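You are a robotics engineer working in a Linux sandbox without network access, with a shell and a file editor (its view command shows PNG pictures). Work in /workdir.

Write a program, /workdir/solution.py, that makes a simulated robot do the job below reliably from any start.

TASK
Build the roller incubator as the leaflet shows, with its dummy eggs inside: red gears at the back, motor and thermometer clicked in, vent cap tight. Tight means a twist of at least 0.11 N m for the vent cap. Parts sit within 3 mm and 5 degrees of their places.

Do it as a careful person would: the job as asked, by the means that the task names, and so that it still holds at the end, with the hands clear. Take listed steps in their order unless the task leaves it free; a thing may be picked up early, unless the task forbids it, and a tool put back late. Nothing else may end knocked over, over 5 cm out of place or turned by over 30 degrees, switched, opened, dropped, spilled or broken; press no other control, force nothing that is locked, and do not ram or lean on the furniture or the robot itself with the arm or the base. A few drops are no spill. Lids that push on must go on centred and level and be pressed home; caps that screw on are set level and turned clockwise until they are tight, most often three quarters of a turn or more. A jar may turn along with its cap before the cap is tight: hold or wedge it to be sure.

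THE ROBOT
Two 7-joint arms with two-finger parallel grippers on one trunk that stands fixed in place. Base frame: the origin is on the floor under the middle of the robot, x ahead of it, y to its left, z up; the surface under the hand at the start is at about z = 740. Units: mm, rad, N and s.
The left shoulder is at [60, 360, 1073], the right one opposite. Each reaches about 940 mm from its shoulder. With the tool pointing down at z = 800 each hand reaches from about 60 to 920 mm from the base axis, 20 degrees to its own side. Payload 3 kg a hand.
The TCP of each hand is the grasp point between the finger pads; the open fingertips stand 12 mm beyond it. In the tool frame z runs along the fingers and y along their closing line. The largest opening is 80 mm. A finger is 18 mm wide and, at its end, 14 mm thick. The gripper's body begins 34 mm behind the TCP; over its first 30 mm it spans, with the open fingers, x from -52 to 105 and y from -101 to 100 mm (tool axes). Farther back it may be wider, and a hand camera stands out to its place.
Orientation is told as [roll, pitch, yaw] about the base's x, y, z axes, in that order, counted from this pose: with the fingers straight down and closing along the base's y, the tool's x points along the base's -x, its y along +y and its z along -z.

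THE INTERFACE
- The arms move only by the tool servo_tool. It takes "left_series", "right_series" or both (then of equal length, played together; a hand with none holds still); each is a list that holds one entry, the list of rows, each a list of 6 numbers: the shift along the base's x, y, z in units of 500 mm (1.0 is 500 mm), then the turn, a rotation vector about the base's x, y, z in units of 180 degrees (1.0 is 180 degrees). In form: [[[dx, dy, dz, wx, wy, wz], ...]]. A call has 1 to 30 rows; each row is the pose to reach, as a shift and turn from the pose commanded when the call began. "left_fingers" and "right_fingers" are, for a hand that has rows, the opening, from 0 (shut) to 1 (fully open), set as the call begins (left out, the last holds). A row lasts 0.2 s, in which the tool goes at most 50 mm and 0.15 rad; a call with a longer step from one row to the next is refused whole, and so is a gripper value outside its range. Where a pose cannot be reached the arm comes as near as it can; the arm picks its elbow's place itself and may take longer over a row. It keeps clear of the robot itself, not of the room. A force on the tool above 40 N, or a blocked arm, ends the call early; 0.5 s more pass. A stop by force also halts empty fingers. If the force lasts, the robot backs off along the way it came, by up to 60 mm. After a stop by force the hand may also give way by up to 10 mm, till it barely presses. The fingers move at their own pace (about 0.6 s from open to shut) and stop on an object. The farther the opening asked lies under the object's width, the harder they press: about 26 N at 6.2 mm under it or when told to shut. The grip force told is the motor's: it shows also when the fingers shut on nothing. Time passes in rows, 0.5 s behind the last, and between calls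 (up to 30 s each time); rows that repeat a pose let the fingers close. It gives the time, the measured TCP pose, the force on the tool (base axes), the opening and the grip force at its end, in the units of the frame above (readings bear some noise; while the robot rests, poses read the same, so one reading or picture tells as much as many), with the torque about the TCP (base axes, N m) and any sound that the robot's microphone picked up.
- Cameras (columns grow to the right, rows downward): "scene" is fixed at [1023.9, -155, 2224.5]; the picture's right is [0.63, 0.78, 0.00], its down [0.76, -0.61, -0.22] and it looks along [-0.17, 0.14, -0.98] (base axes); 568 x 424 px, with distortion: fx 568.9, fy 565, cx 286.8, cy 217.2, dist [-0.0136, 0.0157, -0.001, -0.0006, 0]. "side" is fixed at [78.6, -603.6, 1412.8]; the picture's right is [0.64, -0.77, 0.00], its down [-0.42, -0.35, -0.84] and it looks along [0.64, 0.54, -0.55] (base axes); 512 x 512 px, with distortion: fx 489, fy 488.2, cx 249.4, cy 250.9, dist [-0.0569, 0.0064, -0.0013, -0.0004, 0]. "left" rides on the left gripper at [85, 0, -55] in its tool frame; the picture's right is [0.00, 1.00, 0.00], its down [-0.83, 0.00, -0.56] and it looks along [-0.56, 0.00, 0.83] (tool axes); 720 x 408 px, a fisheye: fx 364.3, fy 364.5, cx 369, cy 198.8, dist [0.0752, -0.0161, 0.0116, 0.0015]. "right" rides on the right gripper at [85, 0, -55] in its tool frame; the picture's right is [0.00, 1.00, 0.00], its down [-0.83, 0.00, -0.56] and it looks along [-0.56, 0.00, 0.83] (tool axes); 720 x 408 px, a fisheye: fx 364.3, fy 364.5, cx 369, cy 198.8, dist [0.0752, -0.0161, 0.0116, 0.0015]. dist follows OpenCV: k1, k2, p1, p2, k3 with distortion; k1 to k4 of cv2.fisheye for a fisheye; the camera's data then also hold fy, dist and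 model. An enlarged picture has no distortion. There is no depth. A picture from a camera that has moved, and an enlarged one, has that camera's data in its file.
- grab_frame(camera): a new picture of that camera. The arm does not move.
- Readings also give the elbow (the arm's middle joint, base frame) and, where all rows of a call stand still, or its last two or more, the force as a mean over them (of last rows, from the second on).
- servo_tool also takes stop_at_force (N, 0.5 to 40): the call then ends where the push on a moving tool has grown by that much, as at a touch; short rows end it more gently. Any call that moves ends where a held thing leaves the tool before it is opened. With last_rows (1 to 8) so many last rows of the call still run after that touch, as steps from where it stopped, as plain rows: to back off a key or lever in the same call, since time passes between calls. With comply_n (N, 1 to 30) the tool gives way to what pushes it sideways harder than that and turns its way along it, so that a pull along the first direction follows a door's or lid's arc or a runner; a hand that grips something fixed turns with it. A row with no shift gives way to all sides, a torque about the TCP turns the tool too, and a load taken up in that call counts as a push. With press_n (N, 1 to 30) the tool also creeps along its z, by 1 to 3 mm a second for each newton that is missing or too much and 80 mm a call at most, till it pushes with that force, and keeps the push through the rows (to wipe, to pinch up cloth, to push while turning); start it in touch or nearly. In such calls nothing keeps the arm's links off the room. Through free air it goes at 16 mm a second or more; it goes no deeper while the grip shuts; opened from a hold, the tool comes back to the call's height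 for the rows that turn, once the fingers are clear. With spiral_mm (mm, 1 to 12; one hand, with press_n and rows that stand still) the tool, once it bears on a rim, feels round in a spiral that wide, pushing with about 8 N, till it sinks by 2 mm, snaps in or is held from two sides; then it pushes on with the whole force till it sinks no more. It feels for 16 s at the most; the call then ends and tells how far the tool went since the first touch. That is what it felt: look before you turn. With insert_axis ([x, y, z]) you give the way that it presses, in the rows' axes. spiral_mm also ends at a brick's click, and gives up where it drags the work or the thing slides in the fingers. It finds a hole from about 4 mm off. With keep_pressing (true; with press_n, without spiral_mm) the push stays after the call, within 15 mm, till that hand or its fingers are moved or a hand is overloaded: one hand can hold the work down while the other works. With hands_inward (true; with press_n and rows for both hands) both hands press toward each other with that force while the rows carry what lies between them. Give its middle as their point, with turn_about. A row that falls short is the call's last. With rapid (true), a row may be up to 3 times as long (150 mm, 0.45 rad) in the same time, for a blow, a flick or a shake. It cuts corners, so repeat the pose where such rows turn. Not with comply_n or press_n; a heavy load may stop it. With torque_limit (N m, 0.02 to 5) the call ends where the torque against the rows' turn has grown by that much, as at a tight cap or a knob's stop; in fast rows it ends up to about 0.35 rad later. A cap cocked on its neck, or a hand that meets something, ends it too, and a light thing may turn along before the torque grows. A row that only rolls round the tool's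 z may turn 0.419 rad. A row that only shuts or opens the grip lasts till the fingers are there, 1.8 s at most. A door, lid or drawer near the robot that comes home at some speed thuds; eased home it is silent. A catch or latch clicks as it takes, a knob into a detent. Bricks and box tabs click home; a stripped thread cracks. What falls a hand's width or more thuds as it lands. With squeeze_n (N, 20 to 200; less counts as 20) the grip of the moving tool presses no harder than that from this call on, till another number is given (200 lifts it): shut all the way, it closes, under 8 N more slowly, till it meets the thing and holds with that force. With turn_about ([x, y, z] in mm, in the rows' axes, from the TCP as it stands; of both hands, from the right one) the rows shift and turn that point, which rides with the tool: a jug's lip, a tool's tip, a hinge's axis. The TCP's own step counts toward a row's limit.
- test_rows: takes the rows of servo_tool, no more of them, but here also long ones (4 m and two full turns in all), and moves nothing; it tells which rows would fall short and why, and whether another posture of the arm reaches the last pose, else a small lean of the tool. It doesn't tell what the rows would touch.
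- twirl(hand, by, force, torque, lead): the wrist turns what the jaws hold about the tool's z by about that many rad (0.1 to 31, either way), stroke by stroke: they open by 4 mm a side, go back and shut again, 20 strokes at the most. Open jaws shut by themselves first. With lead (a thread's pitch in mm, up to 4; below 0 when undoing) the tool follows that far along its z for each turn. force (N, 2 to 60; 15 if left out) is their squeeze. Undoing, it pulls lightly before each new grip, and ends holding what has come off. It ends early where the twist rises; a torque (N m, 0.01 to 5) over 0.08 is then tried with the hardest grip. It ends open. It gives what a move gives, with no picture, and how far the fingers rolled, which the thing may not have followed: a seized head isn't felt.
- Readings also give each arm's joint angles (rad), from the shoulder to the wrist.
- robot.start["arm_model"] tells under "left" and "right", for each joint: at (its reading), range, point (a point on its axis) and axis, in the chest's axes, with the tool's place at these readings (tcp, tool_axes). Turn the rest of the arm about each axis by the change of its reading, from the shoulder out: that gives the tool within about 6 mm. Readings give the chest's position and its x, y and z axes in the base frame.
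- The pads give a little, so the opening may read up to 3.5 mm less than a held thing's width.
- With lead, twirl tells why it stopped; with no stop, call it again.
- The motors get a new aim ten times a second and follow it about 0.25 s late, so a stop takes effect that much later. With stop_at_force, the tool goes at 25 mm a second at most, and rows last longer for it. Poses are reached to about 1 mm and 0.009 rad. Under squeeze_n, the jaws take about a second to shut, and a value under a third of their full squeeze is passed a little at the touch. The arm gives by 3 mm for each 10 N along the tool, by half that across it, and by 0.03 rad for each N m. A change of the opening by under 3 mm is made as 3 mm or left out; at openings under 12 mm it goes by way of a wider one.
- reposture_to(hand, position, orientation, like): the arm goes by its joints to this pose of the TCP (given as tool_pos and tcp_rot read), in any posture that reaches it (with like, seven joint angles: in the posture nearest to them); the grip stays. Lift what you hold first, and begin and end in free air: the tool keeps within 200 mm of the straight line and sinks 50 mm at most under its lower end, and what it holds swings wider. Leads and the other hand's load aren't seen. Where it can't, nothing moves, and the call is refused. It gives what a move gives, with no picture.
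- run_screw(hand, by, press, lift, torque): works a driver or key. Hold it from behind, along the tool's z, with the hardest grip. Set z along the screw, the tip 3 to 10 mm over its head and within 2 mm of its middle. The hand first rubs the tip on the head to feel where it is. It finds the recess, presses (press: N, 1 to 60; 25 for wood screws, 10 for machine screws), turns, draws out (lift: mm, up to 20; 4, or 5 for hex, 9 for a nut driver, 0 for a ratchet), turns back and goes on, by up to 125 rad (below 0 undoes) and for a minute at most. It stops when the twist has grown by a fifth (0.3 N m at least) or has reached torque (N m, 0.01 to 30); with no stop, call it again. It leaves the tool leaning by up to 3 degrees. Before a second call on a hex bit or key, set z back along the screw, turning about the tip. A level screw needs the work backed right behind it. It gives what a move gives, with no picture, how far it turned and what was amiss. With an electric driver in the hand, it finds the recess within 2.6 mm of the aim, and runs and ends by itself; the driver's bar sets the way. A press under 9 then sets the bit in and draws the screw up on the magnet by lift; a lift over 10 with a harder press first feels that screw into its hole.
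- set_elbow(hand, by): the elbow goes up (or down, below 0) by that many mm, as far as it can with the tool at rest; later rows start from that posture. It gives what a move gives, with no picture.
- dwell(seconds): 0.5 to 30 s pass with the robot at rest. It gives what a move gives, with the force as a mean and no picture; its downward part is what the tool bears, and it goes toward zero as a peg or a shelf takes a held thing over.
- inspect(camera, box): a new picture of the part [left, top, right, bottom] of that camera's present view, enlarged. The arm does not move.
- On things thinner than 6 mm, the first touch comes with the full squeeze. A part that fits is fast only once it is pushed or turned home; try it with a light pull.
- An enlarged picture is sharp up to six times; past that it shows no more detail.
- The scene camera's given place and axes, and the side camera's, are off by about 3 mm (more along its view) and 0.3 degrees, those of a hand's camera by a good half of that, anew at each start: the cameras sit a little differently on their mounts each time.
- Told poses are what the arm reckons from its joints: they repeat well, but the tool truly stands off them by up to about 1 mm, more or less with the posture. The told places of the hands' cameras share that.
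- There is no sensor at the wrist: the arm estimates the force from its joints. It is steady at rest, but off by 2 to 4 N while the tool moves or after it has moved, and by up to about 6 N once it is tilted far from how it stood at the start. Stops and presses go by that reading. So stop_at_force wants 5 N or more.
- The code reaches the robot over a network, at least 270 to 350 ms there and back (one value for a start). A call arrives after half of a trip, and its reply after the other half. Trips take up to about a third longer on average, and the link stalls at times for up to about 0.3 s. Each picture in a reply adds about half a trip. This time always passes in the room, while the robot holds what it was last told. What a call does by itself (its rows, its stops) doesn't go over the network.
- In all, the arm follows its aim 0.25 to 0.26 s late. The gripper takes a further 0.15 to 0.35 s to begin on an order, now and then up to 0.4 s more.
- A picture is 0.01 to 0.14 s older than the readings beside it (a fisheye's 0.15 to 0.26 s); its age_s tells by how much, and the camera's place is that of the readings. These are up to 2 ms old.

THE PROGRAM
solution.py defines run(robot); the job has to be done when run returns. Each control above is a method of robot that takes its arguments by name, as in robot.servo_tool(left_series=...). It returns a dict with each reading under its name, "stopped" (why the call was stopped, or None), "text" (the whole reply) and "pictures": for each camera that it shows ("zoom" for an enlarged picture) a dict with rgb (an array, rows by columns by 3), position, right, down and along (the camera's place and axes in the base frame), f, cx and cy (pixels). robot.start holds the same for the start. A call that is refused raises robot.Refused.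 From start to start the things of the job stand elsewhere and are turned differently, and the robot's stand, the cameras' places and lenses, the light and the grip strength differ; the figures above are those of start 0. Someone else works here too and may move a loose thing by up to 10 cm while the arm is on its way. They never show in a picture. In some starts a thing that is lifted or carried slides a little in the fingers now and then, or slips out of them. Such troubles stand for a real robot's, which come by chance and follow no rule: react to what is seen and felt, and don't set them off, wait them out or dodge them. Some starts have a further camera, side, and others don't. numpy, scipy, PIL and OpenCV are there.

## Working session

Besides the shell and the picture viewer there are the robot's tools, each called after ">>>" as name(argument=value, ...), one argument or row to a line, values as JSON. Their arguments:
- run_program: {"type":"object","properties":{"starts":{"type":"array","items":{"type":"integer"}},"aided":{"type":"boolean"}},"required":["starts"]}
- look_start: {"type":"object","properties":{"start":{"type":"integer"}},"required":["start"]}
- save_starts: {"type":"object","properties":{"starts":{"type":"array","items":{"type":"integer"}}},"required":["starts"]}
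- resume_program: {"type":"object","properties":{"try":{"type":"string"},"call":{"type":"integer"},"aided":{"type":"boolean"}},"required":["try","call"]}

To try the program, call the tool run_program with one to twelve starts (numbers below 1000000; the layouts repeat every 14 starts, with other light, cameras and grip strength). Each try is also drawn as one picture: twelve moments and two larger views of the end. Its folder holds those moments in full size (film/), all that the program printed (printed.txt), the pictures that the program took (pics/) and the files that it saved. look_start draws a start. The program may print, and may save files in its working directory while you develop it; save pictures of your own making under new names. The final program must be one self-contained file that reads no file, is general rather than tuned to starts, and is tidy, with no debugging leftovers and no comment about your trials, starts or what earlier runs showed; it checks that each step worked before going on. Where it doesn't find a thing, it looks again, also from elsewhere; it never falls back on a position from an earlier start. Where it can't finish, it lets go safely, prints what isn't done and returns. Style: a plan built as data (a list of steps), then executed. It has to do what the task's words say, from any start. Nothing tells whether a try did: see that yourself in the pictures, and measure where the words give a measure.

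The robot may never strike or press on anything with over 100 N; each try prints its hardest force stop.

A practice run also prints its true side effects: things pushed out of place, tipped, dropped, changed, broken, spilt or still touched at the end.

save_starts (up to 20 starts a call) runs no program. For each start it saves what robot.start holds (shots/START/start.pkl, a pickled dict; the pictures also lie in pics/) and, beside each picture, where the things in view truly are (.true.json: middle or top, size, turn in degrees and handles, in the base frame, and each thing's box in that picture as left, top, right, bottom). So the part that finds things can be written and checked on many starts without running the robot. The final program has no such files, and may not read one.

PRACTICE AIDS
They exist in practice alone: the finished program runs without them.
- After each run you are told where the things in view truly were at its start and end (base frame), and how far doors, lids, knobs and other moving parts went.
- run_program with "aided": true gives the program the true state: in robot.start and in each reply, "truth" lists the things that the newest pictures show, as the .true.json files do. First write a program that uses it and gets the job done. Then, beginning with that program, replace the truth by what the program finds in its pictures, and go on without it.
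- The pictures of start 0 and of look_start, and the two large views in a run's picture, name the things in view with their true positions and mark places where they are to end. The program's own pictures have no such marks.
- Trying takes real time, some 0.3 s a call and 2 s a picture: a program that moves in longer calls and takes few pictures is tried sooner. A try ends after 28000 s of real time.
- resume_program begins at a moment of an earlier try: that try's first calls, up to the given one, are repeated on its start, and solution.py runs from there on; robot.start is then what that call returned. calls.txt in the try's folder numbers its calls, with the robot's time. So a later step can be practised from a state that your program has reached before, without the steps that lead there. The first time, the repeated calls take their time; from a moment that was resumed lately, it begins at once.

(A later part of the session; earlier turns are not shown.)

View /workdir/pics/all_a.png

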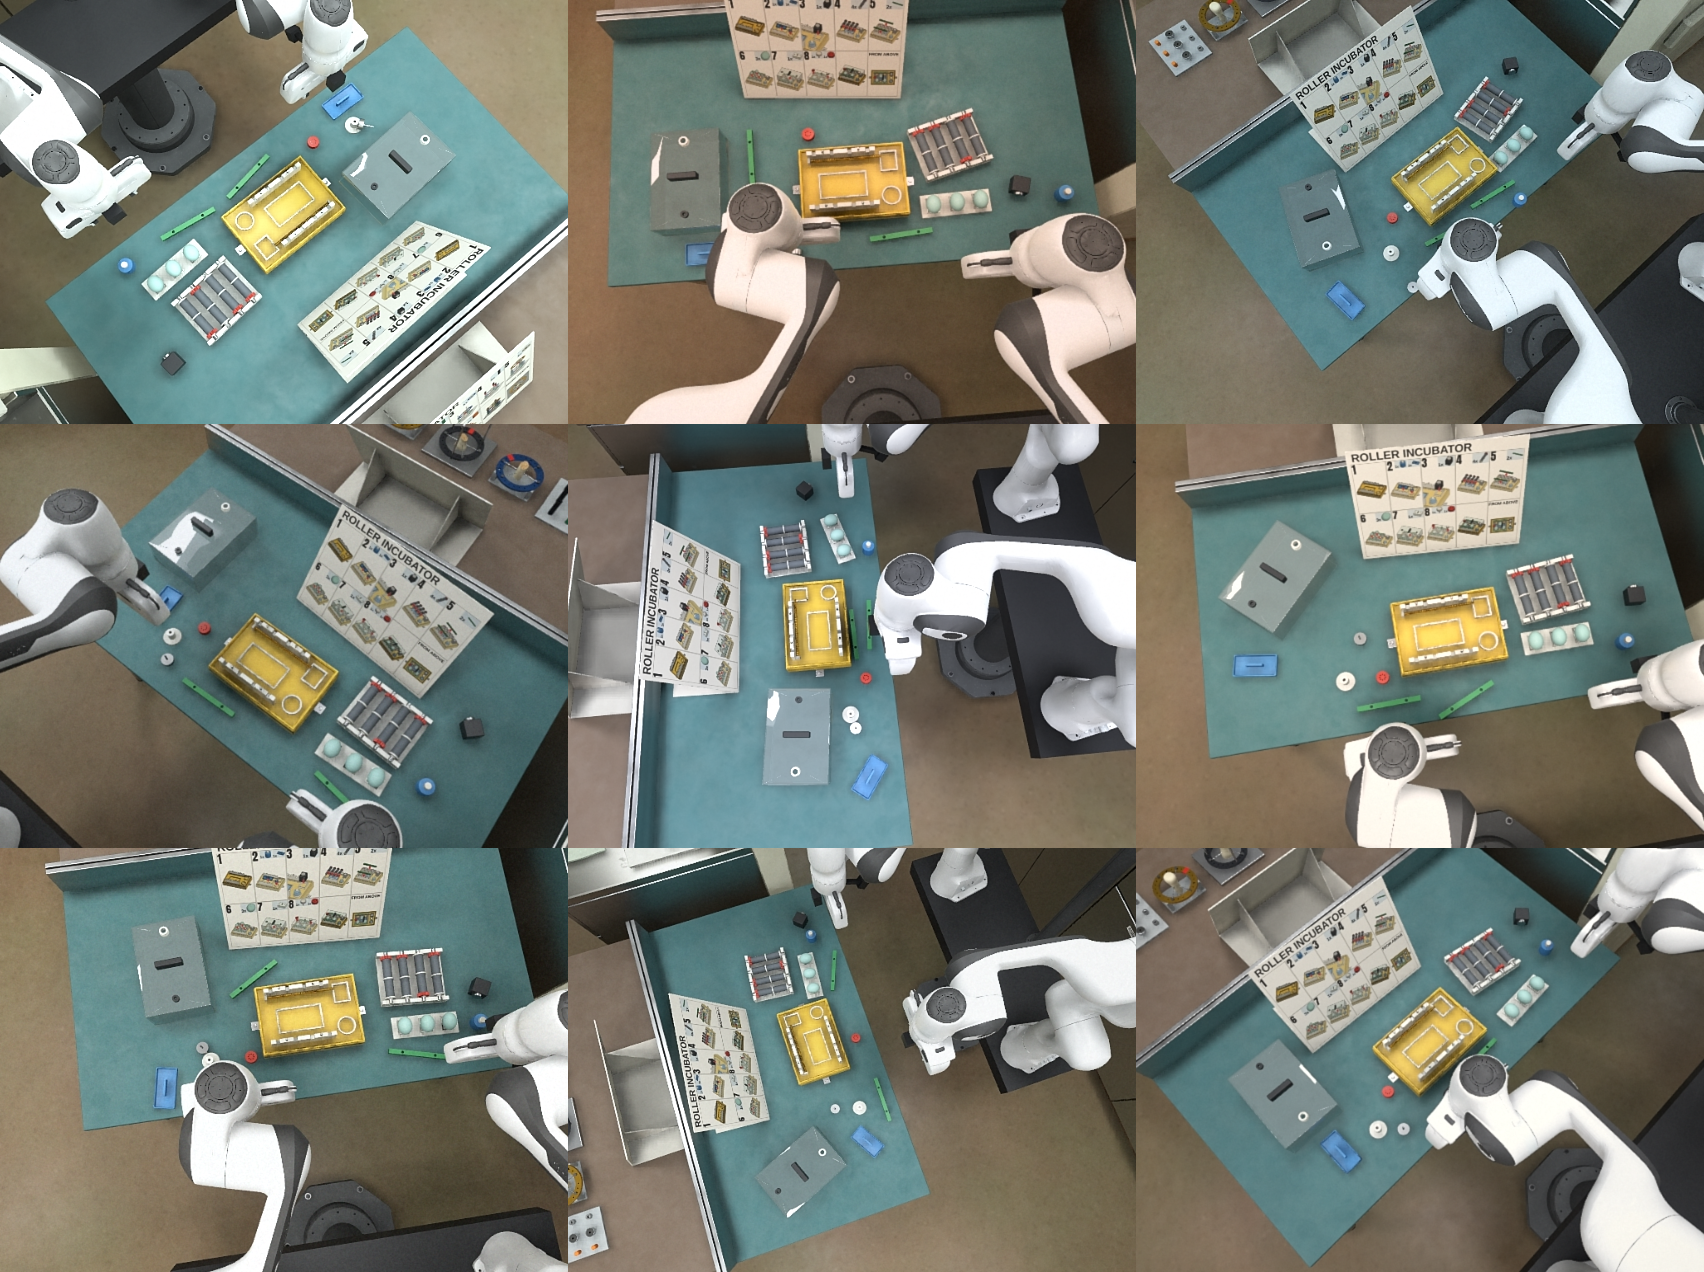

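View /workdir/pics/all_b.png

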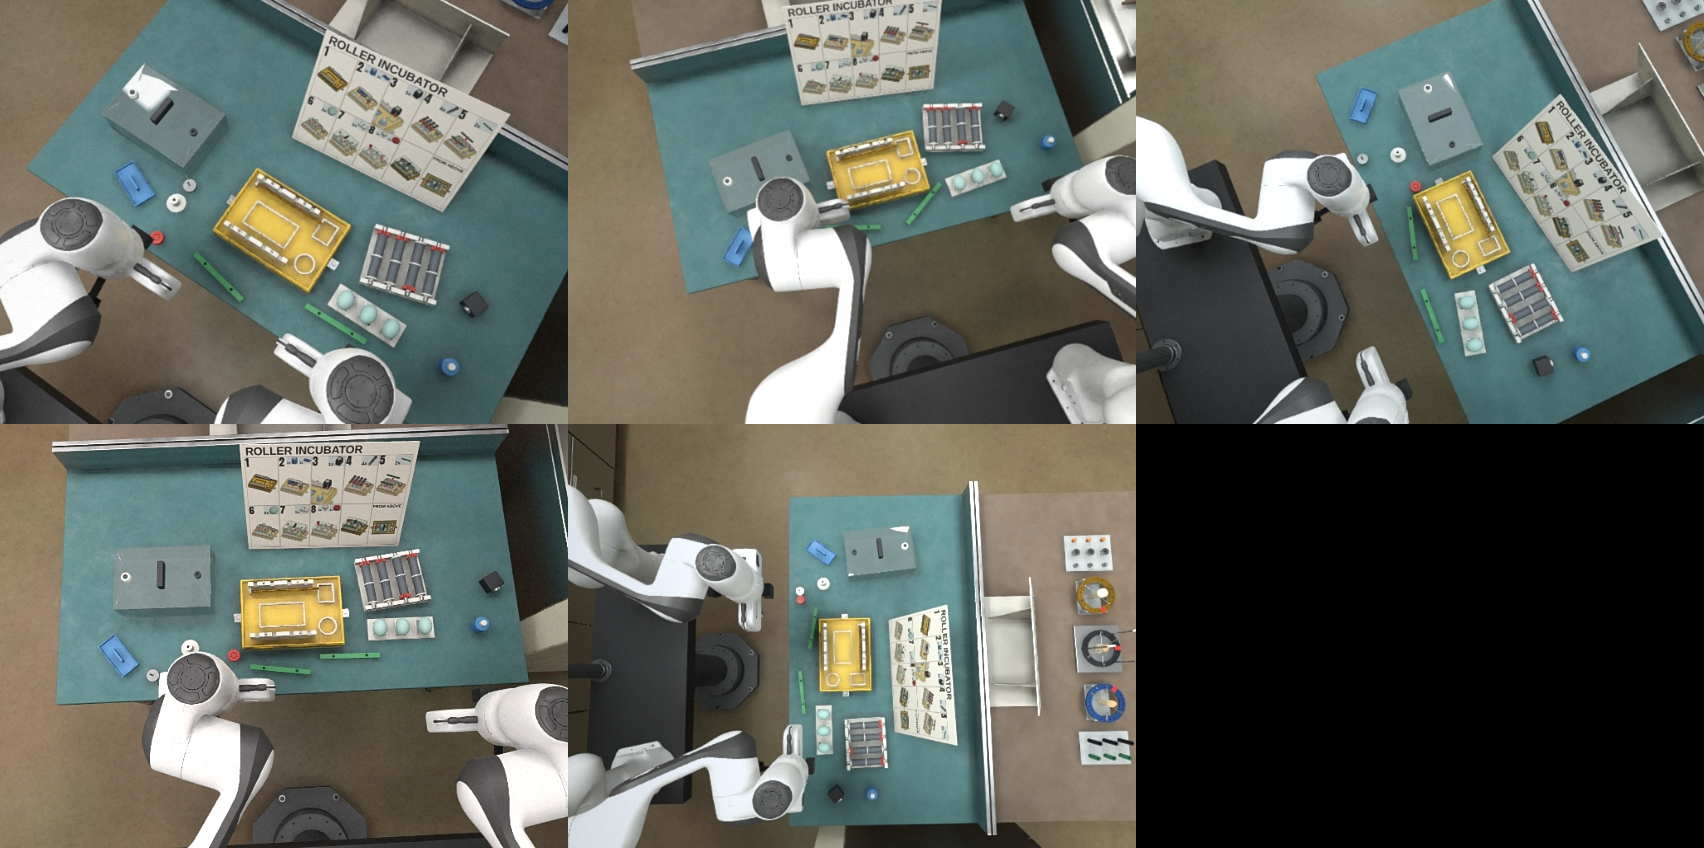

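```bash
cd /workdir; cat > tmp2.py <<'E'
import pickle, json, numpy as np, glob
from collections import defaultdict
D=defaultdict(list)
for i in range(14):
    seen={}
    for f in glob.glob(f'shots/{i}/pics/*.true.json'):
        for t in json.load(open(f))['things']:
            seen[(t['name'],tuple(t['centre']))]=t
    for (n,c),t in sorted(seen.items()):
        D[n].append((i,c,t['size'],t['yaw'],t['tilt'],t['foot_top_z'],{k:v for k,v in t.items() if k not in('name','centre','size','yaw','tilt','foot_top_z','box')}))
for n in D:
    print(n)
    for r in D[n]: print('  ',*r)
E
python3 tmp2.py
```

```text
dummy egg
   0 (692.0, -206.0, 765.0) [38.0, 38.0, 48.0] -87.0 90 [746.0, 784.0] {}
   0 (695.0, -266.0, 765.0) [38.0, 38.0, 48.0] -87.0 90 [746.0, 784.0] {}
   0 (699.0, -326.0, 765.0) [38.0, 38.0, 48.0] -87.0 90 [746.0, 784.0] {}
   1 (692.0, -153.0, 765.0) [38.0, 38.0, 48.0] -88.0 90 [746.0, 784.0] {}
   1 (694.0, -213.0, 765.0) [38.0, 38.0, 48.0] -88.0 90 [746.0, 784.0] {}
   1 (695.0, -273.0, 765.0) [38.0, 38.0, 48.0] -88.0 90 [746.0, 784.0] {}
   2 (695.0, -129.0, 765.0) [38.0, 38.0, 48.0] -85.0 90 [746.0, 784.0] {}
   2 (700.0, -189.0, 765.0) [38.0, 38.0, 48.0] -85.0 90 [746.0, 784.0] {}
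   2 (705.0, -249.0, 765.0) [38.0, 38.0, 48.0] -85.0 90 [746.0, 784.0] {}
   3 (696.0, -134.0, 765.0) [38.0, 38.0, 48.0] -87.0 90 [746.0, 784.0] {}
   3 (700.0, -194.0, 765.0) [38.0, 38.0, 48.0] -87.0 90 [746.0, 784.0] {}
   3 (703.0, -254.0, 765.0) [38.0, 38.0, 48.0] -87.0 90 [746.0, 784.0] {}
   4 (659.0, -201.0, 765.0) [38.0, 38.0, 48.0] -74.0 90 [746.0, 784.0] {}
   4 (676.0, -259.0, 765.0) [38.0, 38.0, 48.0] -74.0 90 [746.0, 784.0] {}
   4 (692.0, -316.0, 765.0) [38.0, 38.0, 48.0] -74.0 90 [746.0, 784.0] {}
   5 (703.0, -290.0, 765.0) [38.0, 38.0, 48.0] -90.0 90 [746.0, 784.0] {}
   5 (703.0, -230.0, 765.0) [38.0, 38.0, 48.0] -90.0 90 [746.0, 784.0] {}
   5 (703.0, -170.0, 765.0) [38.0, 38.0, 48.0] -90.0 90 [746.0, 784.0] {}
   6 (693.0, -325.0, 765.0) [38.0, 38.0, 48.0] -92.0 90 [746.0, 784.0] {}
   6 (696.0, -265.0, 765.0) [38.0, 38.0, 48.0] -92.0 90 [746.0, 784.0] {}
   6 (698.0, -205.0, 765.0) [38.0, 38.0, 48.0] -92.0 90 [746.0, 784.0] {}
   7 (692.0, -218.0, 765.0) [38.0, 38.0, 48.0] -94.0 90 [746.0, 784.0] {}
   7 (697.0, -159.0, 765.0) [38.0, 38.0, 48.0] -94.0 90 [746.0, 784.0] {}
   7 (701.0, -99.0, 765.0) [38.0, 38.0, 48.0] -94.0 90 [746.0, 784.0] {}
   8 (663.0, -91.0, 765.0) [38.0, 38.0, 48.0] -87.0 90 [746.0, 784.0] {}
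   8 (667.0, -151.0, 765.0) [38.0, 38.0, 48.0] -87.0 90 [746.0, 784.0] {}
   8 (670.0, -211.0, 765.0) [38.0, 38.0, 48.0] -87.0 90 [746.0, 784.0] {}
   9 (703.0, -340.0, 765.0) [38.0, 38.0, 48.0] -90.0 90 [746.0, 784.0] {}
   9 (703.0, -280.0, 765.0) [38.0, 38.0, 48.0] -90.0 90 [746.0, 784.0] {}
   9 (703.0, -220.0, 765.0) [38.0, 38.0, 48.0] -90.0 90 [746.0, 784.0] {}
   10 (667.0, -184.0, 765.0) [38.0, 38.0, 48.0] -85.0 90 [746.0, 784.0] {}
   10 (673.0, -244.0, 765.0) [38.0, 38.0, 48.0] -85.0 90 [746.0, 784.0] {}
   10 (679.0, -303.0, 765.0) [38.0, 38.0, 48.0] -85.0 90 [746.0, 784.0] {}
   11 (653.0, -335.0, 765.0) [38.0, 38.0, 48.0] -105.0 90 [746.0, 784.0] {}
   11 (668.0, -277.0, 765.0) [38.0, 38.0, 48.0] -105.0 90 [746.0, 784.0] {}
   11 (684.0, -219.0, 765.0) [38.0, 38.0, 48.0] -105.0 90 [746.0, 784.0] {}
   12 (712.0, -309.0, 765.0) [38.0, 38.0, 48.0] -90.0 90 [746.0, 784.0] {}
   12 (712.0, -249.0, 765.0) [38.0, 38.0, 48.0] -90.0 90 [746.0, 784.0] {}
   12 (712.0, -189.0, 765.0) [38.0, 38.0, 48.0] -90.0 90 [746.0, 784.0] {}
   13 (679.0, -174.0, 765.0) [38.0, 38.0, 48.0] -89.0 90 [746.0, 784.0] {}
   13 (680.0, -234.0, 765.0) [38.0, 38.0, 48.0] -89.0 90 [746.0, 784.0] {}
   13 (681.0, -294.0, 765.0) [38.0, 38.0, 48.0] -89.0 90 [746.0, 784.0] {}
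egg roller
   0 (825.0, -163.0, 764.0) [30.0, 30.0, 146.0] -85.0 90 [747.0, 781.0] {}
   0 (828.0, -207.0, 764.0) [30.0, 30.0, 146.0] -85.0 90 [747.0, 781.0] {}
   0 (832.0, -252.0, 764.0) [30.0, 30.0, 146.0] -85.0 90 [747.0, 781.0] {}
   0 (835.0, -294.0, 764.0) [30.0, 30.0, 146.0] -85.0 90 [747.0, 781.0] {}
   1 (832.0, -149.0, 764.0) [30.0, 30.0, 146.0] -75.0 90 [747.0, 781.0] {}
   1 (843.0, -191.0, 764.0) [30.0, 30.0, 146.0] -75.0 90 [747.0, 781.0] {}
   1 (855.0, -235.0, 764.0) [30.0, 30.0, 146.0] -75.0 90 [747.0, 781.0] {}
   1 (866.0, -276.0, 764.0) [30.0, 30.0, 146.0] -75.0 90 [747.0, 781.0] {}
   2 (833.0, -155.0, 764.0) [30.0, 30.0, 146.0] -77.0 90 [747.0, 781.0] {}
   2 (843.0, -198.0, 764.0) [30.0, 30.0, 146.0] -77.0 90 [747.0, 781.0] {}
   2 (854.0, -242.0, 764.0) [30.0, 30.0, 146.0] -77.0 90 [747.0, 781.0] {}
   2 (864.0, -284.0, 764.0) [30.0, 30.0, 146.0] -77.0 90 [747.0, 781.0] {}
   3 (827.0, -261.0, 764.0) [30.0, 30.0, 146.0] -93.0 90 [747.0, 781.0] {}
   3 (828.0, -218.0, 764.0) [30.0, 30.0, 146.0] -93.0 90 [747.0, 781.0] {}
   3 (830.0, -173.0, 764.0) [30.0, 30.0, 146.0] -93.0 90 [747.0, 781.0] {}
   3 (832.0, -129.0, 764.0) [30.0, 30.0, 146.0] -93.0 90 [747.0, 781.0] {}
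   4 (843.0, -163.0, 764.0) [30.0, 30.0, 146.0] -86.0 90 [747.0, 781.0] {}
   4 (846.0, -207.0, 764.0) [30.0, 30.0, 146.0] -86.0 90 [747.0, 781.0] {}
   4 (849.0, -252.0, 764.0) [30.0, 30.0, 146.0] -86.0 90 [747.0, 781.0] {}
   4 (852.0, -295.0, 764.0) [30.0, 30.0, 146.0] -86.0 90 [747.0, 781.0] {}
   5 (829.0, -166.0, 764.0) [30.0, 30.0, 146.0] -84.0 90 [747.0, 781.0] {}
   5 (833.0, -210.0, 764.0) [30.0, 30.0, 146.0] -84.0 90 [747.0, 781.0] {}
   5 (838.0, -255.0, 764.0) [30.0, 30.0, 146.0] -84.0 90 [747.0, 781.0] {}
   5 (842.0, -297.0, 764.0) [30.0, 30.0, 146.0] -84.0 90 [747.0, 781.0] {}
   6 (828.0, -316.0, 764.0) [30.0, 30.0, 146.0] -94.0 90 [747.0, 781.0] {}
   6 (831.0, -274.0, 764.0) [30.0, 30.0, 146.0] -94.0 90 [747.0, 781.0] {}
   6 (834.0, -228.0, 764.0) [30.0, 30.0, 146.0] -94.0 90 [747.0, 781.0] {}
   6 (837.0, -185.0, 764.0) [30.0, 30.0, 146.0] -94.0 90 [747.0, 781.0] {}
   7 (835.0, -271.0, 764.0) [30.0, 30.0, 146.0] -95.0 90 [747.0, 781.0] {}
   7 (839.0, -228.0, 764.0) [30.0, 30.0, 146.0] -95.0 90 [747.0, 781.0] {}
   7 (843.0, -183.0, 764.0) [30.0, 30.0, 146.0] -95.0 90 [747.0, 781.0] {}
   7 (847.0, -139.0, 764.0) [30.0, 30.0, 146.0] -95.0 90 [747.0, 781.0] {}
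   8 (830.0, -220.0, 764.0) [30.0, 30.0, 146.0] -99.0 90 [747.0, 781.0] {}
   8 (836.0, -178.0, 764.0) [30.0, 30.0, 146.0] -99.0 90 [747.0, 781.0] {}
   8 (843.0, -133.0, 764.0) [30.0, 30.0, 146.0] -99.0 90 [747.0, 781.0] {}
   8 (849.0, -89.0, 764.0) [30.0, 30.0, 146.0] -99.0 90 [747.0, 781.0] {}
   9 (834.0, -228.0, 764.0) [30.0, 30.0, 146.0] -74.0 90 [747.0, 781.0] {}
   9 (846.0, -270.0, 764.0) [30.0, 30.0, 146.0] -74.0 90 [747.0, 781.0] {}
   9 (858.0, -314.0, 764.0) [30.0, 30.0, 146.0] -74.0 90 [747.0, 781.0] {}
   9 (869.0, -355.0, 764.0) [30.0, 30.0, 146.0] -74.0 90 [747.0, 781.0] {}
   10 (829.0, -284.0, 764.0) [30.0, 30.0, 146.0] -103.0 90 [747.0, 781.0] {}
   10 (839.0, -242.0, 764.0) [30.0, 30.0, 146.0] -103.0 90 [747.0, 781.0] {}
   10 (849.0, -198.0, 764.0) [30.0, 30.0, 146.0] -103.0 90 [747.0, 781.0] {}
   10 (859.0, -155.0, 764.0) [30.0, 30.0, 146.0] -103.0 90 [747.0, 781.0] {}
   11 (836.0, -222.0, 764.0) [30.0, 30.0, 146.0] -89.0 90 [747.0, 781.0] {}
   11 (837.0, -266.0, 764.0) [30.0, 30.0, 146.0] -89.0 90 [747.0, 781.0] {}
   11 (838.0, -311.0, 764.0) [30.0, 30.0, 146.0] -89.0 90 [747.0, 781.0] {}
   11 (839.0, -354.0, 764.0) [30.0, 30.0, 146.0] -89.0 90 [747.0, 781.0] {}
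   12 (839.0, -169.0, 764.0) [30.0, 30.0, 146.0] -83.0 90 [747.0, 781.0] {}
   12 (844.0, -212.0, 764.0) [30.0, 30.0, 146.0] -83.0 90 [747.0, 781.0] {}
   12 (850.0, -257.0, 764.0) [30.0, 30.0, 146.0] -83.0 90 [747.0, 781.0] {}
   12 (855.0, -300.0, 764.0) [30.0, 30.0, 146.0] -83.0 90 [747.0, 781.0] {}
   13 (831.0, -216.0, 764.0) [30.0, 30.0, 146.0] -88.0 90 [747.0, 781.0] {}
   13 (833.0, -260.0, 764.0) [30.0, 30.0, 146.0] -88.0 90 [747.0, 781.0] {}
   13 (835.0, -306.0, 764.0) [30.0, 30.0, 146.0] -88.0 90 [747.0, 781.0] {}
   13 (836.0, -348.0, 764.0) [30.0, 30.0, 146.0] -88.0 90 [747.0, 781.0] {}
incubator cover
   0 (859.0, 351.0, 797.0) [250.0, 170.0, 114.0] -86.0 0 [740.0, 854.0] {}
   1 (790.0, 451.0, 797.0) [250.0, 170.0, 114.0] -180.0 0 [740.0, 854.0] {}
   2 (884.0, 418.0, 797.0) [250.0, 170.0, 114.0] -20.0 0 [740.0, 854.0] {}
   3 (950.0, 484.0, 797.0) [250.0, 170.0, 114.0] 178.0 0 [740.0, 854.0] {}
   4 (827.0, 371.0, 797.0) [250.0, 170.0, 114.0] -95.0 0 [740.0, 854.0] {}
   5 (964.0, 448.0, 797.0) [250.0, 170.0, 114.0] 138.0 0 [740.0, 854.0] {}
   6 (933.0, 382.0, 797.0) [250.0, 170.0, 114.0] -177.0 0 [740.0, 854.0] {}
   7 (930.0, 507.0, 797.0) [250.0, 170.0, 114.0] 22.0 0 [740.0, 854.0] {}
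   8 (915.0, 536.0, 797.0) [250.0, 170.0, 114.0] -1.0 0 [740.0, 854.0] {}
   9 (836.0, 384.0, 797.0) [250.0, 170.0, 114.0] -91.0 0 [740.0, 854.0] {}
   10 (835.0, 379.0, 797.0) [250.0, 170.0, 114.0] -82.0 0 [740.0, 854.0] {}
   11 (834.0, 301.0, 797.0) [250.0, 170.0, 114.0] -92.0 0 [740.0, 854.0] {}
   12 (860.0, 375.0, 797.0) [250.0, 170.0, 114.0] -91.0 0 [740.0, 854.0] {}
   13 (895.0, 422.0, 797.0) [250.0, 170.0, 114.0] -174.0 0 [740.0, 854.0] {}
keeper bar
   0 (618.0, 40.0, 746.0) [160.0, 13.0, 12.0] -81.0 0 [740.0, 752.0] {}
   0 (621.0, -165.0, 746.0) [160.0, 13.0, 12.0] -98.0 0 [740.0, 752.0] {}
   1 (623.0, -65.0, 746.0) [160.0, 13.0, 12.0] -86.0 0 [740.0, 752.0] {}
   1 (856.0, 306.0, 746.0) [160.0, 13.0, 12.0] 1.0 0 [740.0, 752.0] {}
   2 (620.0, 149.0, 746.0) [160.0, 13.0, 12.0] -102.0 0 [740.0, 752.0] {}
   2 (624.0, -34.0, 746.0) [160.0, 13.0, 12.0] -98.0 0 [740.0, 752.0] {}
   3 (615.0, 186.0, 746.0) [160.0, 13.0, 12.0] 92.0 0 [740.0, 752.0] {}
   3 (620.0, -215.0, 746.0) [160.0, 13.0, 12.0] -97.0 0 [740.0, 752.0] {}
   4 (602.0, 53.0, 746.0) [160.0, 13.0, 12.0] -95.0 0 [740.0, 752.0] {}
   4 (652.0, 80.0, 746.0) [160.0, 13.0, 12.0] 91.0 0 [740.0, 752.0] {}
   5 (586.0, 30.0, 746.0) [160.0, 13.0, 12.0] 114.0 0 [740.0, 752.0] {}
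   5 (609.0, 222.0, 746.0) [160.0, 13.0, 12.0] 91.0 0 [740.0, 752.0] {}
   6 (620.0, -231.0, 746.0) [160.0, 13.0, 12.0] 75.0 0 [740.0, 752.0] {}
   6 (893.0, 177.0, 746.0) [160.0, 13.0, 12.0] -59.0 0 [740.0, 752.0] {}
   7 (597.0, 371.0, 746.0) [160.0, 13.0, 12.0] -91.0 0 [740.0, 752.0] {}
   7 (607.0, -148.0, 746.0) [160.0, 13.0, 12.0] -111.0 0 [740.0, 752.0] {}
   8 (596.0, 195.0, 746.0) [160.0, 13.0, 12.0] -83.0 0 [740.0, 752.0] {}
   8 (637.0, 82.0, 746.0) [160.0, 13.0, 12.0] 91.0 0 [740.0, 752.0] {}
   9 (588.0, 60.0, 746.0) [160.0, 13.0, 12.0] 79.0 0 [740.0, 752.0] {}
   9 (646.0, -229.0, 746.0) [160.0, 13.0, 12.0] -88.0 0 [740.0, 752.0] {}
   10 (617.0, 157.0, 746.0) [160.0, 13.0, 12.0] -104.0 0 [740.0, 752.0] {}
   10 (636.0, -66.0, 746.0) [160.0, 13.0, 12.0] 126.0 0 [740.0, 752.0] {}
   11 (577.0, -212.0, 746.0) [160.0, 13.0, 12.0] 86.0 0 [740.0, 752.0] {}
   11 (623.0, 32.0, 746.0) [160.0, 13.0, 12.0] -107.0 0 [740.0, 752.0] {}
   12 (614.0, 82.0, 746.0) [160.0, 13.0, 12.0] -98.0 0 [740.0, 752.0] {}
   12 (642.0, -105.0, 746.0) [160.0, 13.0, 12.0] 89.0 0 [740.0, 752.0] {}
   13 (600.0, -93.0, 746.0) [160.0, 13.0, 12.0] -85.0 0 [740.0, 752.0] {}
   13 (642.0, 148.0, 746.0) [160.0, 13.0, 12.0] -99.0 0 [740.0, 752.0] {}
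stem thermometer
   0 (711.0, 378.0, 762.0) [32.0, 32.0, 41.0] 144.0 93 [743.0, 781.0] {}
   1 (585.0, 203.0, 756.0) [32.0, 32.0, 41.0] -151.0 93 [739.0, 774.0] {}
   2 (564.0, 337.0, 760.0) [32.0, 32.0, 41.0] 168.0 180 [740.0, 781.0] {}
   3 (626.0, 335.0, 760.0) [32.0, 32.0, 41.0] -88.0 180 [740.0, 781.0] {}
   4 (673.0, 362.0, 760.0) [32.0, 32.0, 41.0] -110.0 180 [740.0, 781.0] {}
   5 (786.0, 270.0, 760.0) [32.0, 32.0, 41.0] 33.0 180 [740.0, 781.0] {}
   6 (722.0, 339.0, 760.0) [32.0, 32.0, 41.0] -152.0 180 [740.0, 781.0] {}
   7 (766.0, 348.0, 760.0) [32.0, 32.0, 41.0] 89.0 180 [740.0, 781.0] {}
   8 (635.0, 373.0, 760.0) [32.0, 32.0, 41.0] -40.0 180 [740.0, 781.0] {}
   9 (736.0, 250.0, 760.0) [32.0, 32.0, 41.0] -27.0 180 [740.0, 781.0] {}
   10 (580.0, 356.0, 760.0) [32.0, 32.0, 41.0] 171.0 180 [740.0, 781.0] {}
   11 (579.0, 303.0, 760.0) [32.0, 32.0, 41.0] 178.0 180 [740.0, 781.0] {}
   12 (613.0, 419.0, 760.0) [32.0, 32.0, 41.0] 78.0 180 [740.0, 781.0] {}
   13 (594.0, 293.0, 760.0) [32.0, 32.0, 41.0] -84.0 180 [740.0, 781.0] {}
thermometer stand
   0 (685.0, 358.0, 756.0) [48.0, 48.0, 32.0] -99.0 0 [740.0, 772.0] {}
   1 (643.0, 249.0, 756.0) [48.0, 48.0, 32.0] -106.0 0 [740.0, 772.0] {}
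   3 (683.0, 372.0, 756.0) [48.0, 48.0, 32.0] -90.0 0 [740.0, 772.0] {}
   5 (683.0, 322.0, 756.0) [48.0, 48.0, 32.0] -90.0 0 [740.0, 772.0] {}
   6 (683.0, 322.0, 756.0) [48.0, 48.0, 32.0] -90.0 0 [740.0, 772.0] {}
   8 (683.0, 422.0, 756.0) [48.0, 48.0, 32.0] -90.0 0 [740.0, 772.0] {}
   9 (682.0, 253.0, 756.0) [48.0, 48.0, 32.0] -88.0 0 [740.0, 772.0] {}
   11 (683.0, 272.0, 756.0) [48.0, 48.0, 32.0] -90.0 0 [740.0, 772.0] {}
   12 (683.0, 322.0, 756.0) [48.0, 48.0, 32.0] -90.0 0 [740.0, 772.0] {}
turning motor
   0 (884.0, -411.0, 757.0) [34.0, 44.0, 48.0] -173.0 90 [740.0, 774.0] {}
   1 (722.0, -378.0, 757.0) [34.0, 44.0, 48.0] 163.0 90 [740.0, 774.0] {}
   2 (919.0, -384.0, 757.0) [34.0, 44.0, 48.0] 150.0 90 [740.0, 774.0] {}
   3 (943.0, -373.0, 757.0) [34.0, 44.0, 48.0] 43.0 90 [740.0, 774.0] {}
   4 (770.0, -447.0, 757.0) [34.0, 44.0, 48.0] -136.0 90 [740.0, 774.0] {}
   5 (781.0, -450.0, 757.0) [34.0, 44.0, 48.0] -5.0 90 [740.0, 774.0] {}
   6 (771.0, -426.0, 757.0) [34.0, 44.0, 48.0] 151.0 90 [740.0, 774.0] {}
   7 (662.0, -382.0, 757.0) [34.0, 44.0, 48.0] -135.0 90 [740.0, 774.0] {}
   8 (860.0, -358.0, 757.0) [34.0, 44.0, 48.0] 132.0 90 [740.0, 774.0] {}
   9 (854.0, -473.0, 757.0) [34.0, 44.0, 48.0] 158.0 90 [740.0, 774.0] {}
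   10 (854.0, -387.0, 757.0) [34.0, 44.0, 48.0] 132.0 90 [740.0, 774.0] {}
   11 (807.0, -468.0, 757.0) [34.0, 44.0, 48.0] -7.0 90 [740.0, 774.0] {}
   12 (825.0, -509.0, 757.0) [34.0, 44.0, 48.0] -152.0 90 [740.0, 774.0] {}
   13 (724.0, -463.0, 757.0) [34.0, 44.0, 48.0] -53.0 90 [740.0, 774.0] {}
vent cap
   0 (654.0, 238.0, 747.0) [33.0, 33.0, 15.0] -164.0 0 [740.0, 755.0] {}
   1 (910.0, 153.0, 747.0) [33.0, 33.0, 15.0] -115.0 0 [740.0, 755.0] {}
   2 (765.0, 251.0, 747.0) [33.0, 33.0, 15.0] 177.0 0 [740.0, 755.0] {}
   3 (751.0, 319.0, 747.0) [33.0, 33.0, 15.0] -22.0 0 [740.0, 755.0] {}
   4 (629.0, 220.0, 747.0) [33.0, 33.0, 15.0] 161.0 0 [740.0, 755.0] {}
   5 (676.0, 228.0, 747.0) [33.0, 33.0, 15.0] 173.0 0 [740.0, 755.0] {}
   6 (678.0, 214.0, 747.0) [33.0, 33.0, 15.0] 169.0 0 [740.0, 755.0] {}
   7 (614.0, 128.0, 747.0) [33.0, 33.0, 15.0] 20.0 0 [740.0, 755.0] {}
   8 (740.0, 331.0, 747.0) [33.0, 33.0, 15.0] -55.0 0 [740.0, 755.0] {}
   9 (585.0, 238.0, 747.0) [33.0, 33.0, 15.0] 72.0 0 [740.0, 755.0] {}
   10 (605.0, 277.0, 747.0) [33.0, 33.0, 15.0] -122.0 0 [740.0, 755.0] {}
   11 (690.0, 157.0, 747.0) [33.0, 33.0, 15.0] 66.0 0 [740.0, 755.0] {}
   12 (657.0, 204.0, 747.0) [33.0, 33.0, 15.0] -70.0 0 [740.0, 755.0] {}
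   13 (596.0, 259.0, 747.0) [33.0, 33.0, 15.0] 15.0 0 [740.0, 755.0] {}
water pan
   0 (612.0, 380.0, 750.0) [110.0, 56.0, 21.0] -91.0 0 [740.0, 761.0] {}
   1 (613.0, 425.0, 750.0) [110.0, 56.0, 21.0] -90.0 0 [740.0, 761.0] {}
   2 (661.0, 509.0, 750.0) [110.0, 56.0, 21.0] -172.0 0 [740.0, 761.0] {}
   3 (737.0, 455.0, 750.0) [110.0, 56.0, 21.0] -175.0 0 [740.0, 761.0] {}
   4 (646.0, 497.0, 750.0) [110.0, 56.0, 21.0] 54.0 0 [740.0, 761.0] {}
   5 (762.0, 543.0, 750.0) [110.0, 56.0, 21.0] -99.0 0 [740.0, 761.0] {}
   6 (629.0, 450.0, 750.0) [110.0, 56.0, 21.0] -11.0 0 [740.0, 761.0] {}
   7 (695.0, 492.0, 750.0) [110.0, 56.0, 21.0] -59.0 0 [740.0, 761.0] {}
   8 (709.0, 533.0, 750.0) [110.0, 56.0, 21.0] 180.0 0 [740.0, 761.0] {}
   9 (666.0, 369.0, 750.0) [110.0, 56.0, 21.0] 67.0 0 [740.0, 761.0] {}
   10 (646.0, 499.0, 750.0) [110.0, 56.0, 21.0] 138.0 0 [740.0, 761.0] {}
   11 (649.0, 465.0, 750.0) [110.0, 56.0, 21.0] 47.0 0 [740.0, 761.0] {}
   12 (672.0, 513.0, 750.0) [110.0, 56.0, 21.0] 38.0 0 [740.0, 761.0] {}
   13 (675.0, 448.0, 750.0) [110.0, 56.0, 21.0] -37.0 0 [740.0, 761.0] {}
wick pot
   0 (613.0, -357.0, 763.0) [38.0, 38.0, 46.0] 40.0 0 [740.0, 786.0] {}
   1 (695.0, -488.0, 763.0) [38.0, 38.0, 46.0] 97.0 0 [740.0, 786.0] {}
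   2 (557.0, -79.0, 763.0) [38.0, 38.0, 46.0] 43.0 0 [740.0, 786.0] {}
   3 (755.0, -357.0, 763.0) [38.0, 38.0, 46.0] -107.0 0 [740.0, 786.0] {}
   4 (579.0, -205.0, 763.0) [38.0, 38.0, 46.0] 64.0 0 [740.0, 786.0] {}
   5 (664.0, -393.0, 763.0) [38.0, 38.0, 46.0] 16.0 0 [740.0, 786.0] {}
   6 (680.0, -405.0, 763.0) [38.0, 38.0, 46.0] -42.0 0 [740.0, 786.0] {}
   7 (645.0, -301.0, 763.0) [38.0, 38.0, 46.0] -157.0 0 [740.0, 786.0] {}
   8 (733.0, -329.0, 763.0) [38.0, 38.0, 46.0] 43.0 0 [740.0, 786.0] {}
   9 (702.0, -491.0, 763.0) [38.0, 38.0, 46.0] 100.0 0 [740.0, 786.0] {}
   10 (723.0, -485.0, 763.0) [38.0, 38.0, 46.0] -45.0 0 [740.0, 786.0] {}
   11 (917.0, -483.0, 763.0) [38.0, 38.0, 46.0] -52.0 0 [740.0, 786.0] {}
   12 (708.0, -460.0, 763.0) [38.0, 38.0, 46.0] 63.0 0 [740.0, 786.0] {}
   13 (853.0, -461.0, 763.0) [38.0, 38.0, 46.0] -30.0 0 [740.0, 786.0] {}
egg cradle
   2 (700.0, -189.0, 745.0) [180.0, 60.0, 11.0] -85.0 0 [740.0, 751.0] {}
   4 (676.0, -259.0, 745.0) [180.0, 60.0, 11.0] -74.0 0 [740.0, 751.0] {}
   7 (697.0, -159.0, 745.0) [180.0, 60.0, 11.0] -94.0 0 [740.0, 751.0] {}
   10 (673.0, -244.0, 745.0) [180.0, 60.0, 11.0] -85.0 0 [740.0, 751.0] {}
   13 (680.0, -234.0, 745.0) [180.0, 60.0, 11.0] -89.0 0 [740.0, 751.0] {}
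```

>>> look_start(
  start=12,
)

```text
time: 0.0
left_tool_pos: [523.5, 191.7, 1084.0]
left_tcp_rot: [0.002, 0.002, -0.002]
left_force: [0.0, 0.0, 0.0]
left_torque: [0.0, 0.0, 0.0]
left_width: 80.0
left_grasp_force: 0.1
left_joint angles: [0.26, -0.171, 0.084, 2.231, 0.016, 1.084, 0.333]
left_elbow: [83.9, 346.0, 1397.9]
right_tool_pos: [454.6, -270.1, 1108.9]
right_tcp_rot: [0.0, 0.0, -0.002]
right_force: [0.0, 0.0, 0.0]
right_torque: [0.0, 0.0, 0.0]
right_width: 80.0
right_grasp_force: 0.0
right_joint angles: [0.112, -0.469, 0.099, 2.445, 0.049, 1.164, 0.182]
right_elbow: [-9.9, -360.0, 1391.9]
chest position: [-0.1, 0.0, 1072.9]
chest axes: [[1.0, 0.0, 0.0], [0.0, 1.0, 0.0], [0.0, 0.0, 1.0]]
pictures: runs/002_start12/pics/000_scene.png, runs/002_start12/pics/000_right.png, runs/002_start12/pics/000_left.png, runs/002_start12/pics/000_side.png
```

View /workdir/runs/002_start12/pics/000_scene.png

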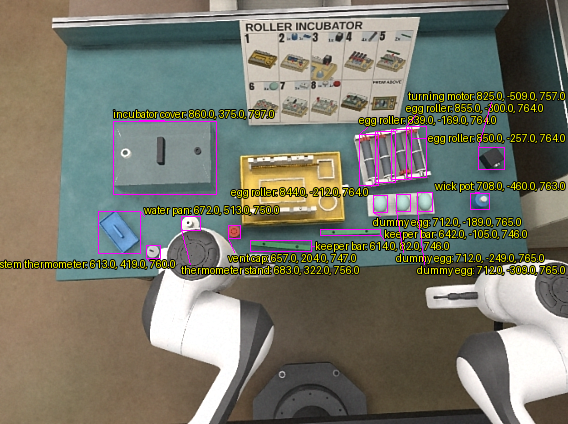

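```bash
cd /workdir; cat > solution.py <<'E'
import numpy as np, cv2, pickle
from scipy.spatial.transform import Rotation as Rot
R0=np.array([[-1,0,0],[0,1,0],[0,0,-1.]])
def run(robot):
    st=dict(robot.start)
    def save(name,p):
        cv2.imwrite(name+'.png',p['rgb'][:,:,::-1])
        pickle.dump(p,open(name+'.pkl','wb'))
    def move(h,pos,rpy):
        nonlocal st
        p0=np.array(st[h+'_tool_pos']); r0=Rot.from_euler('xyz',st[h+'_tcp_rot'])
        d=np.array(pos)-p0; w=(Rot.from_euler('xyz',rpy)*r0.inv()).as_rotvec()
        n=int(max(np.linalg.norm(d)/45,np.linalg.norm(w)/0.13))+1
        rows=[list(d*(i+1)/n/500)+list(w*(i+1)/n/np.pi) for i in range(n)]
        r=robot.servo_tool(**{h+'_series':[rows]})
        st=r
        print(r['text'], list(r['pictures']))
    r=robot.inspect(camera='scene',box=[240,10,420,130]); save('leaf_scene',r['pictures']['zoom']); print(r['text'])
    move('left',[600,350,1084],[0,0,0])
    move('right',[850,0,1000],[0,-0.5,0])
    r=robot.grab_frame(camera='right'); save('leaf_r',r['pictures']['right']); print(r['text'])
    for i,(x,y) in enumerate([(x,y) for y in (60,180) for x in (160,290,420)]):
        r=robot.inspect(camera='right',box=[x,y,x+150,y+150]); save('leaf_z%d'%i,r['pictures']['zoom'])
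    print({k:(v.shape if k=='rgb' else v) for k,v in r['pictures']['zoom'].items()})
E
```

```text
(no output)
```

>>> run_program(
  starts=[12],
  aided=true,
)

```text
start 12: the program ran to its end; ended at 10 s after 10 calls; force stops 0; side effects: none; picture: runs/003_start12/film.png
truly, at the start (base frame, mm): water pan middle [672.0, 513.0, 750.0], turned 38.0 degrees; wick pot middle [708.0, -460.0, 763.0], turned 63.0 degrees; egg roller middle [839.0, -169.0, 764.0], turned -83.0 degrees; egg roller middle [844.0, -212.0, 764.0], turned -83.0 degrees; egg roller middle [850.0, -257.0, 764.0], turned -83.0 degrees; egg roller middle [855.0, -300.0, 764.0], turned -83.0 degrees; keeper bar middle [614.0, 82.0, 746.0], turned -98.0 degrees; keeper bar middle [642.0, -105.0, 746.0], turned 89.0 degrees; dummy egg middle [712.0, -189.0, 765.0], turned -90.0 degrees; dummy egg middle [712.0, -249.0, 765.0], turned -90.0 degrees; dummy egg middle [712.0, -309.0, 765.0], turned -90.0 degrees; incubator cover middle [860.0, 375.0, 797.0], turned -91.0 degrees; turning motor middle [825.0, -509.0, 757.0], turned -152.0 degrees; vent cap middle [657.0, 204.0, 747.0], turned -70.0 degrees; stem thermometer middle [613.0, 419.0, 760.0], turned 78.0 degrees; thermometer stand middle [683.0, 322.0, 756.0], turned -90.0 degrees
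truly, at the end (base frame, mm): water pan middle [672.0, 513.0, 750.0], turned 38.0 degrees; wick pot middle [708.0, -460.0, 763.0], turned 63.0 degrees; egg roller middle [839.0, -169.0, 764.0], turned -83.0 degrees; egg roller middle [844.0, -212.0, 764.0], turned -83.0 degrees; egg roller middle [850.0, -257.0, 764.0], turned -83.0 degrees; egg roller middle [855.0, -300.0, 764.0], turned -83.0 degrees; keeper bar middle [614.0, 82.0, 746.0], turned -98.0 degrees; keeper bar middle [642.0, -105.0, 746.0], turned 89.0 degrees; dummy egg middle [712.0, -189.0, 765.0], turned -90.0 degrees; dummy egg middle [712.0, -249.0, 765.0], turned -90.0 degrees; dummy egg middle [712.0, -309.0, 765.0], turned -90.0 degrees; incubator cover middle [860.0, 375.0, 797.0], turned -91.0 degrees; turning motor middle [825.0, -509.0, 757.0], turned -152.0 degrees; vent cap middle [657.0, 204.0, 747.0], turned -70.0 degrees; stem thermometer middle [613.0, 419.0, 760.0], turned 78.0 degrees; leaflet middle [1052.0, -57.0, 873.0], turned -91.0 degrees
3.15 times; it has an f, cx and cy of its own
time: 2.1
left_tool_pos: [599.8, 350.8, 1083.5]
left_tcp_rot: [-0.002, 0.004, -0.004]
left_force: [1.2, -0.3, 0.9]
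left_torque: [0.1, 0.1, 0.07]
left_width: 80.0
left_grasp_force: 0.0
left_joint angles: [0.108, -0.03, -0.091, 2.072, 0.0, 1.103, 0.014]
left_elbow: [133.0, 360.1, 1391.3]
right_tool_pos: [454.5, -270.3, 1108.9]
right_tcp_rot: [0.0, -0.002, -0.002]
right_force: [0.6, -0.8, -0.4]
right_torque: [0.04, 0.04, -0.01]
right_width: 80.0
right_grasp_force: 0.0
right_joint angles: [0.112, -0.471, 0.099, 2.445, 0.049, 1.164, 0.182]
right_elbow: [-11.0, -360.1, 1391.9]
left joints allow a turn about the tool's z of: [3.665, -1.92]
chest position: [-0.2, -0.2, 1072.9]
chest axes: [[1.0, 0.0, 0.0001], [0.0, 1.0, 0.0002], [-0.0001, -0.0002, 1.0]] []
time: 6.0
left_tool_pos: [599.9, 350.0, 1083.4]
left_tcp_rot: [0.0, 0.002, -0.002]
left_force: [-1.4, 0.5, 1.2]
left_torque: [-0.03, -0.18, -0.06]
left_width: 80.0
left_grasp_force: 0.1
left_joint angles: [0.11, -0.031, -0.091, 2.073, -0.003, 1.101, 0.019]
left_elbow: [132.9, 359.1, 1390.9]
right_tool_pos: [849.7, -0.4, 1000.4]
right_tcp_rot: [-0.004, -0.497, 0.003]
right_force: [2.3, 0.4, -0.5]
right_torque: [-0.05, 0.13, -0.22]
right_width: 80.0
right_grasp_force: 0.1
right_joint angles: [0.398, 0.986, 0.122, 0.878, -0.412, 0.862, 0.644]
right_elbow: [341.1, -230.9, 1179.2]
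right joints allow a turn about the tool's z of: [1.571, -4.363]
chest position: [-0.1, 0.0, 1072.9]
chest axes: [[1.0, 0.0, 0.0], [0.0, 1.0, 0.0], [0.0, 0.0, 1.0]] []
taken
{'position': array([ 7.4970e+02, -3.0000e-01,  1.0086e+03]), 'right': array([-8.0e-04,  1.0e+00, -2.3e-03]), 'down': array([0.459 , 0.0024, 0.8884]), 'along': array([ 8.884e-01, -3.000e-04, -4.590e-01]), 'f': 1490.8, 'cx': -209.9, 'cy': 98.4, 'age_s': 0.183, 'rgb': (720, 720, 3)}
```

```bash
cd /workdir; ls -R runs/003_start12; cat runs/003_start12/calls.txt
```

```text
runs/003_start12:
calls.txt
film
film.png
leaf_r.pkl
leaf_r.png
leaf_scene.pkl
leaf_scene.png
leaf_z0.pkl
leaf_z0.png
leaf_z1.pkl
leaf_z1.png
leaf_z2.pkl
leaf_z2.png
leaf_z3.pkl
leaf_z3.png
leaf_z4.pkl
leaf_z4.png
leaf_z5.pkl
leaf_z5.png
pics
printed.txt
solution.py

runs/003_start12/film:
00_0s.png
01_0s.png
02_0s.png
03_6s.png
04_6s.png
05_6s.png
06_6s.png
07_6s.png
08_6s.png
09_10s.png
10_10s.png
11_10s.png

runs/003_start12/pics:
000_left.json
000_left.png
000_right.json
000_right.png
000_scene.json
000_scene.png
000_side.json
000_side.png
001_zoom.json
001_zoom.png
005_right.json
005_right.png
006_zoom.json
006_zoom.png
007_zoom.json
007_zoom.png
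008_zoom.json
008_zoom.png
009_zoom.json
009_zoom.png
010_zoom.json
010_zoom.png
011_zoom.json
011_zoom.png
1 0.2 s inspect
2 2.1 s servo_tool
3 6.0 s servo_tool
4 6.4 s grab_frame
5 7.1 s inspect
6 7.7 s inspect
7 8.2 s inspect
8 8.8 s inspect
9 9.4 s inspect
10 10.0 s inspect
```

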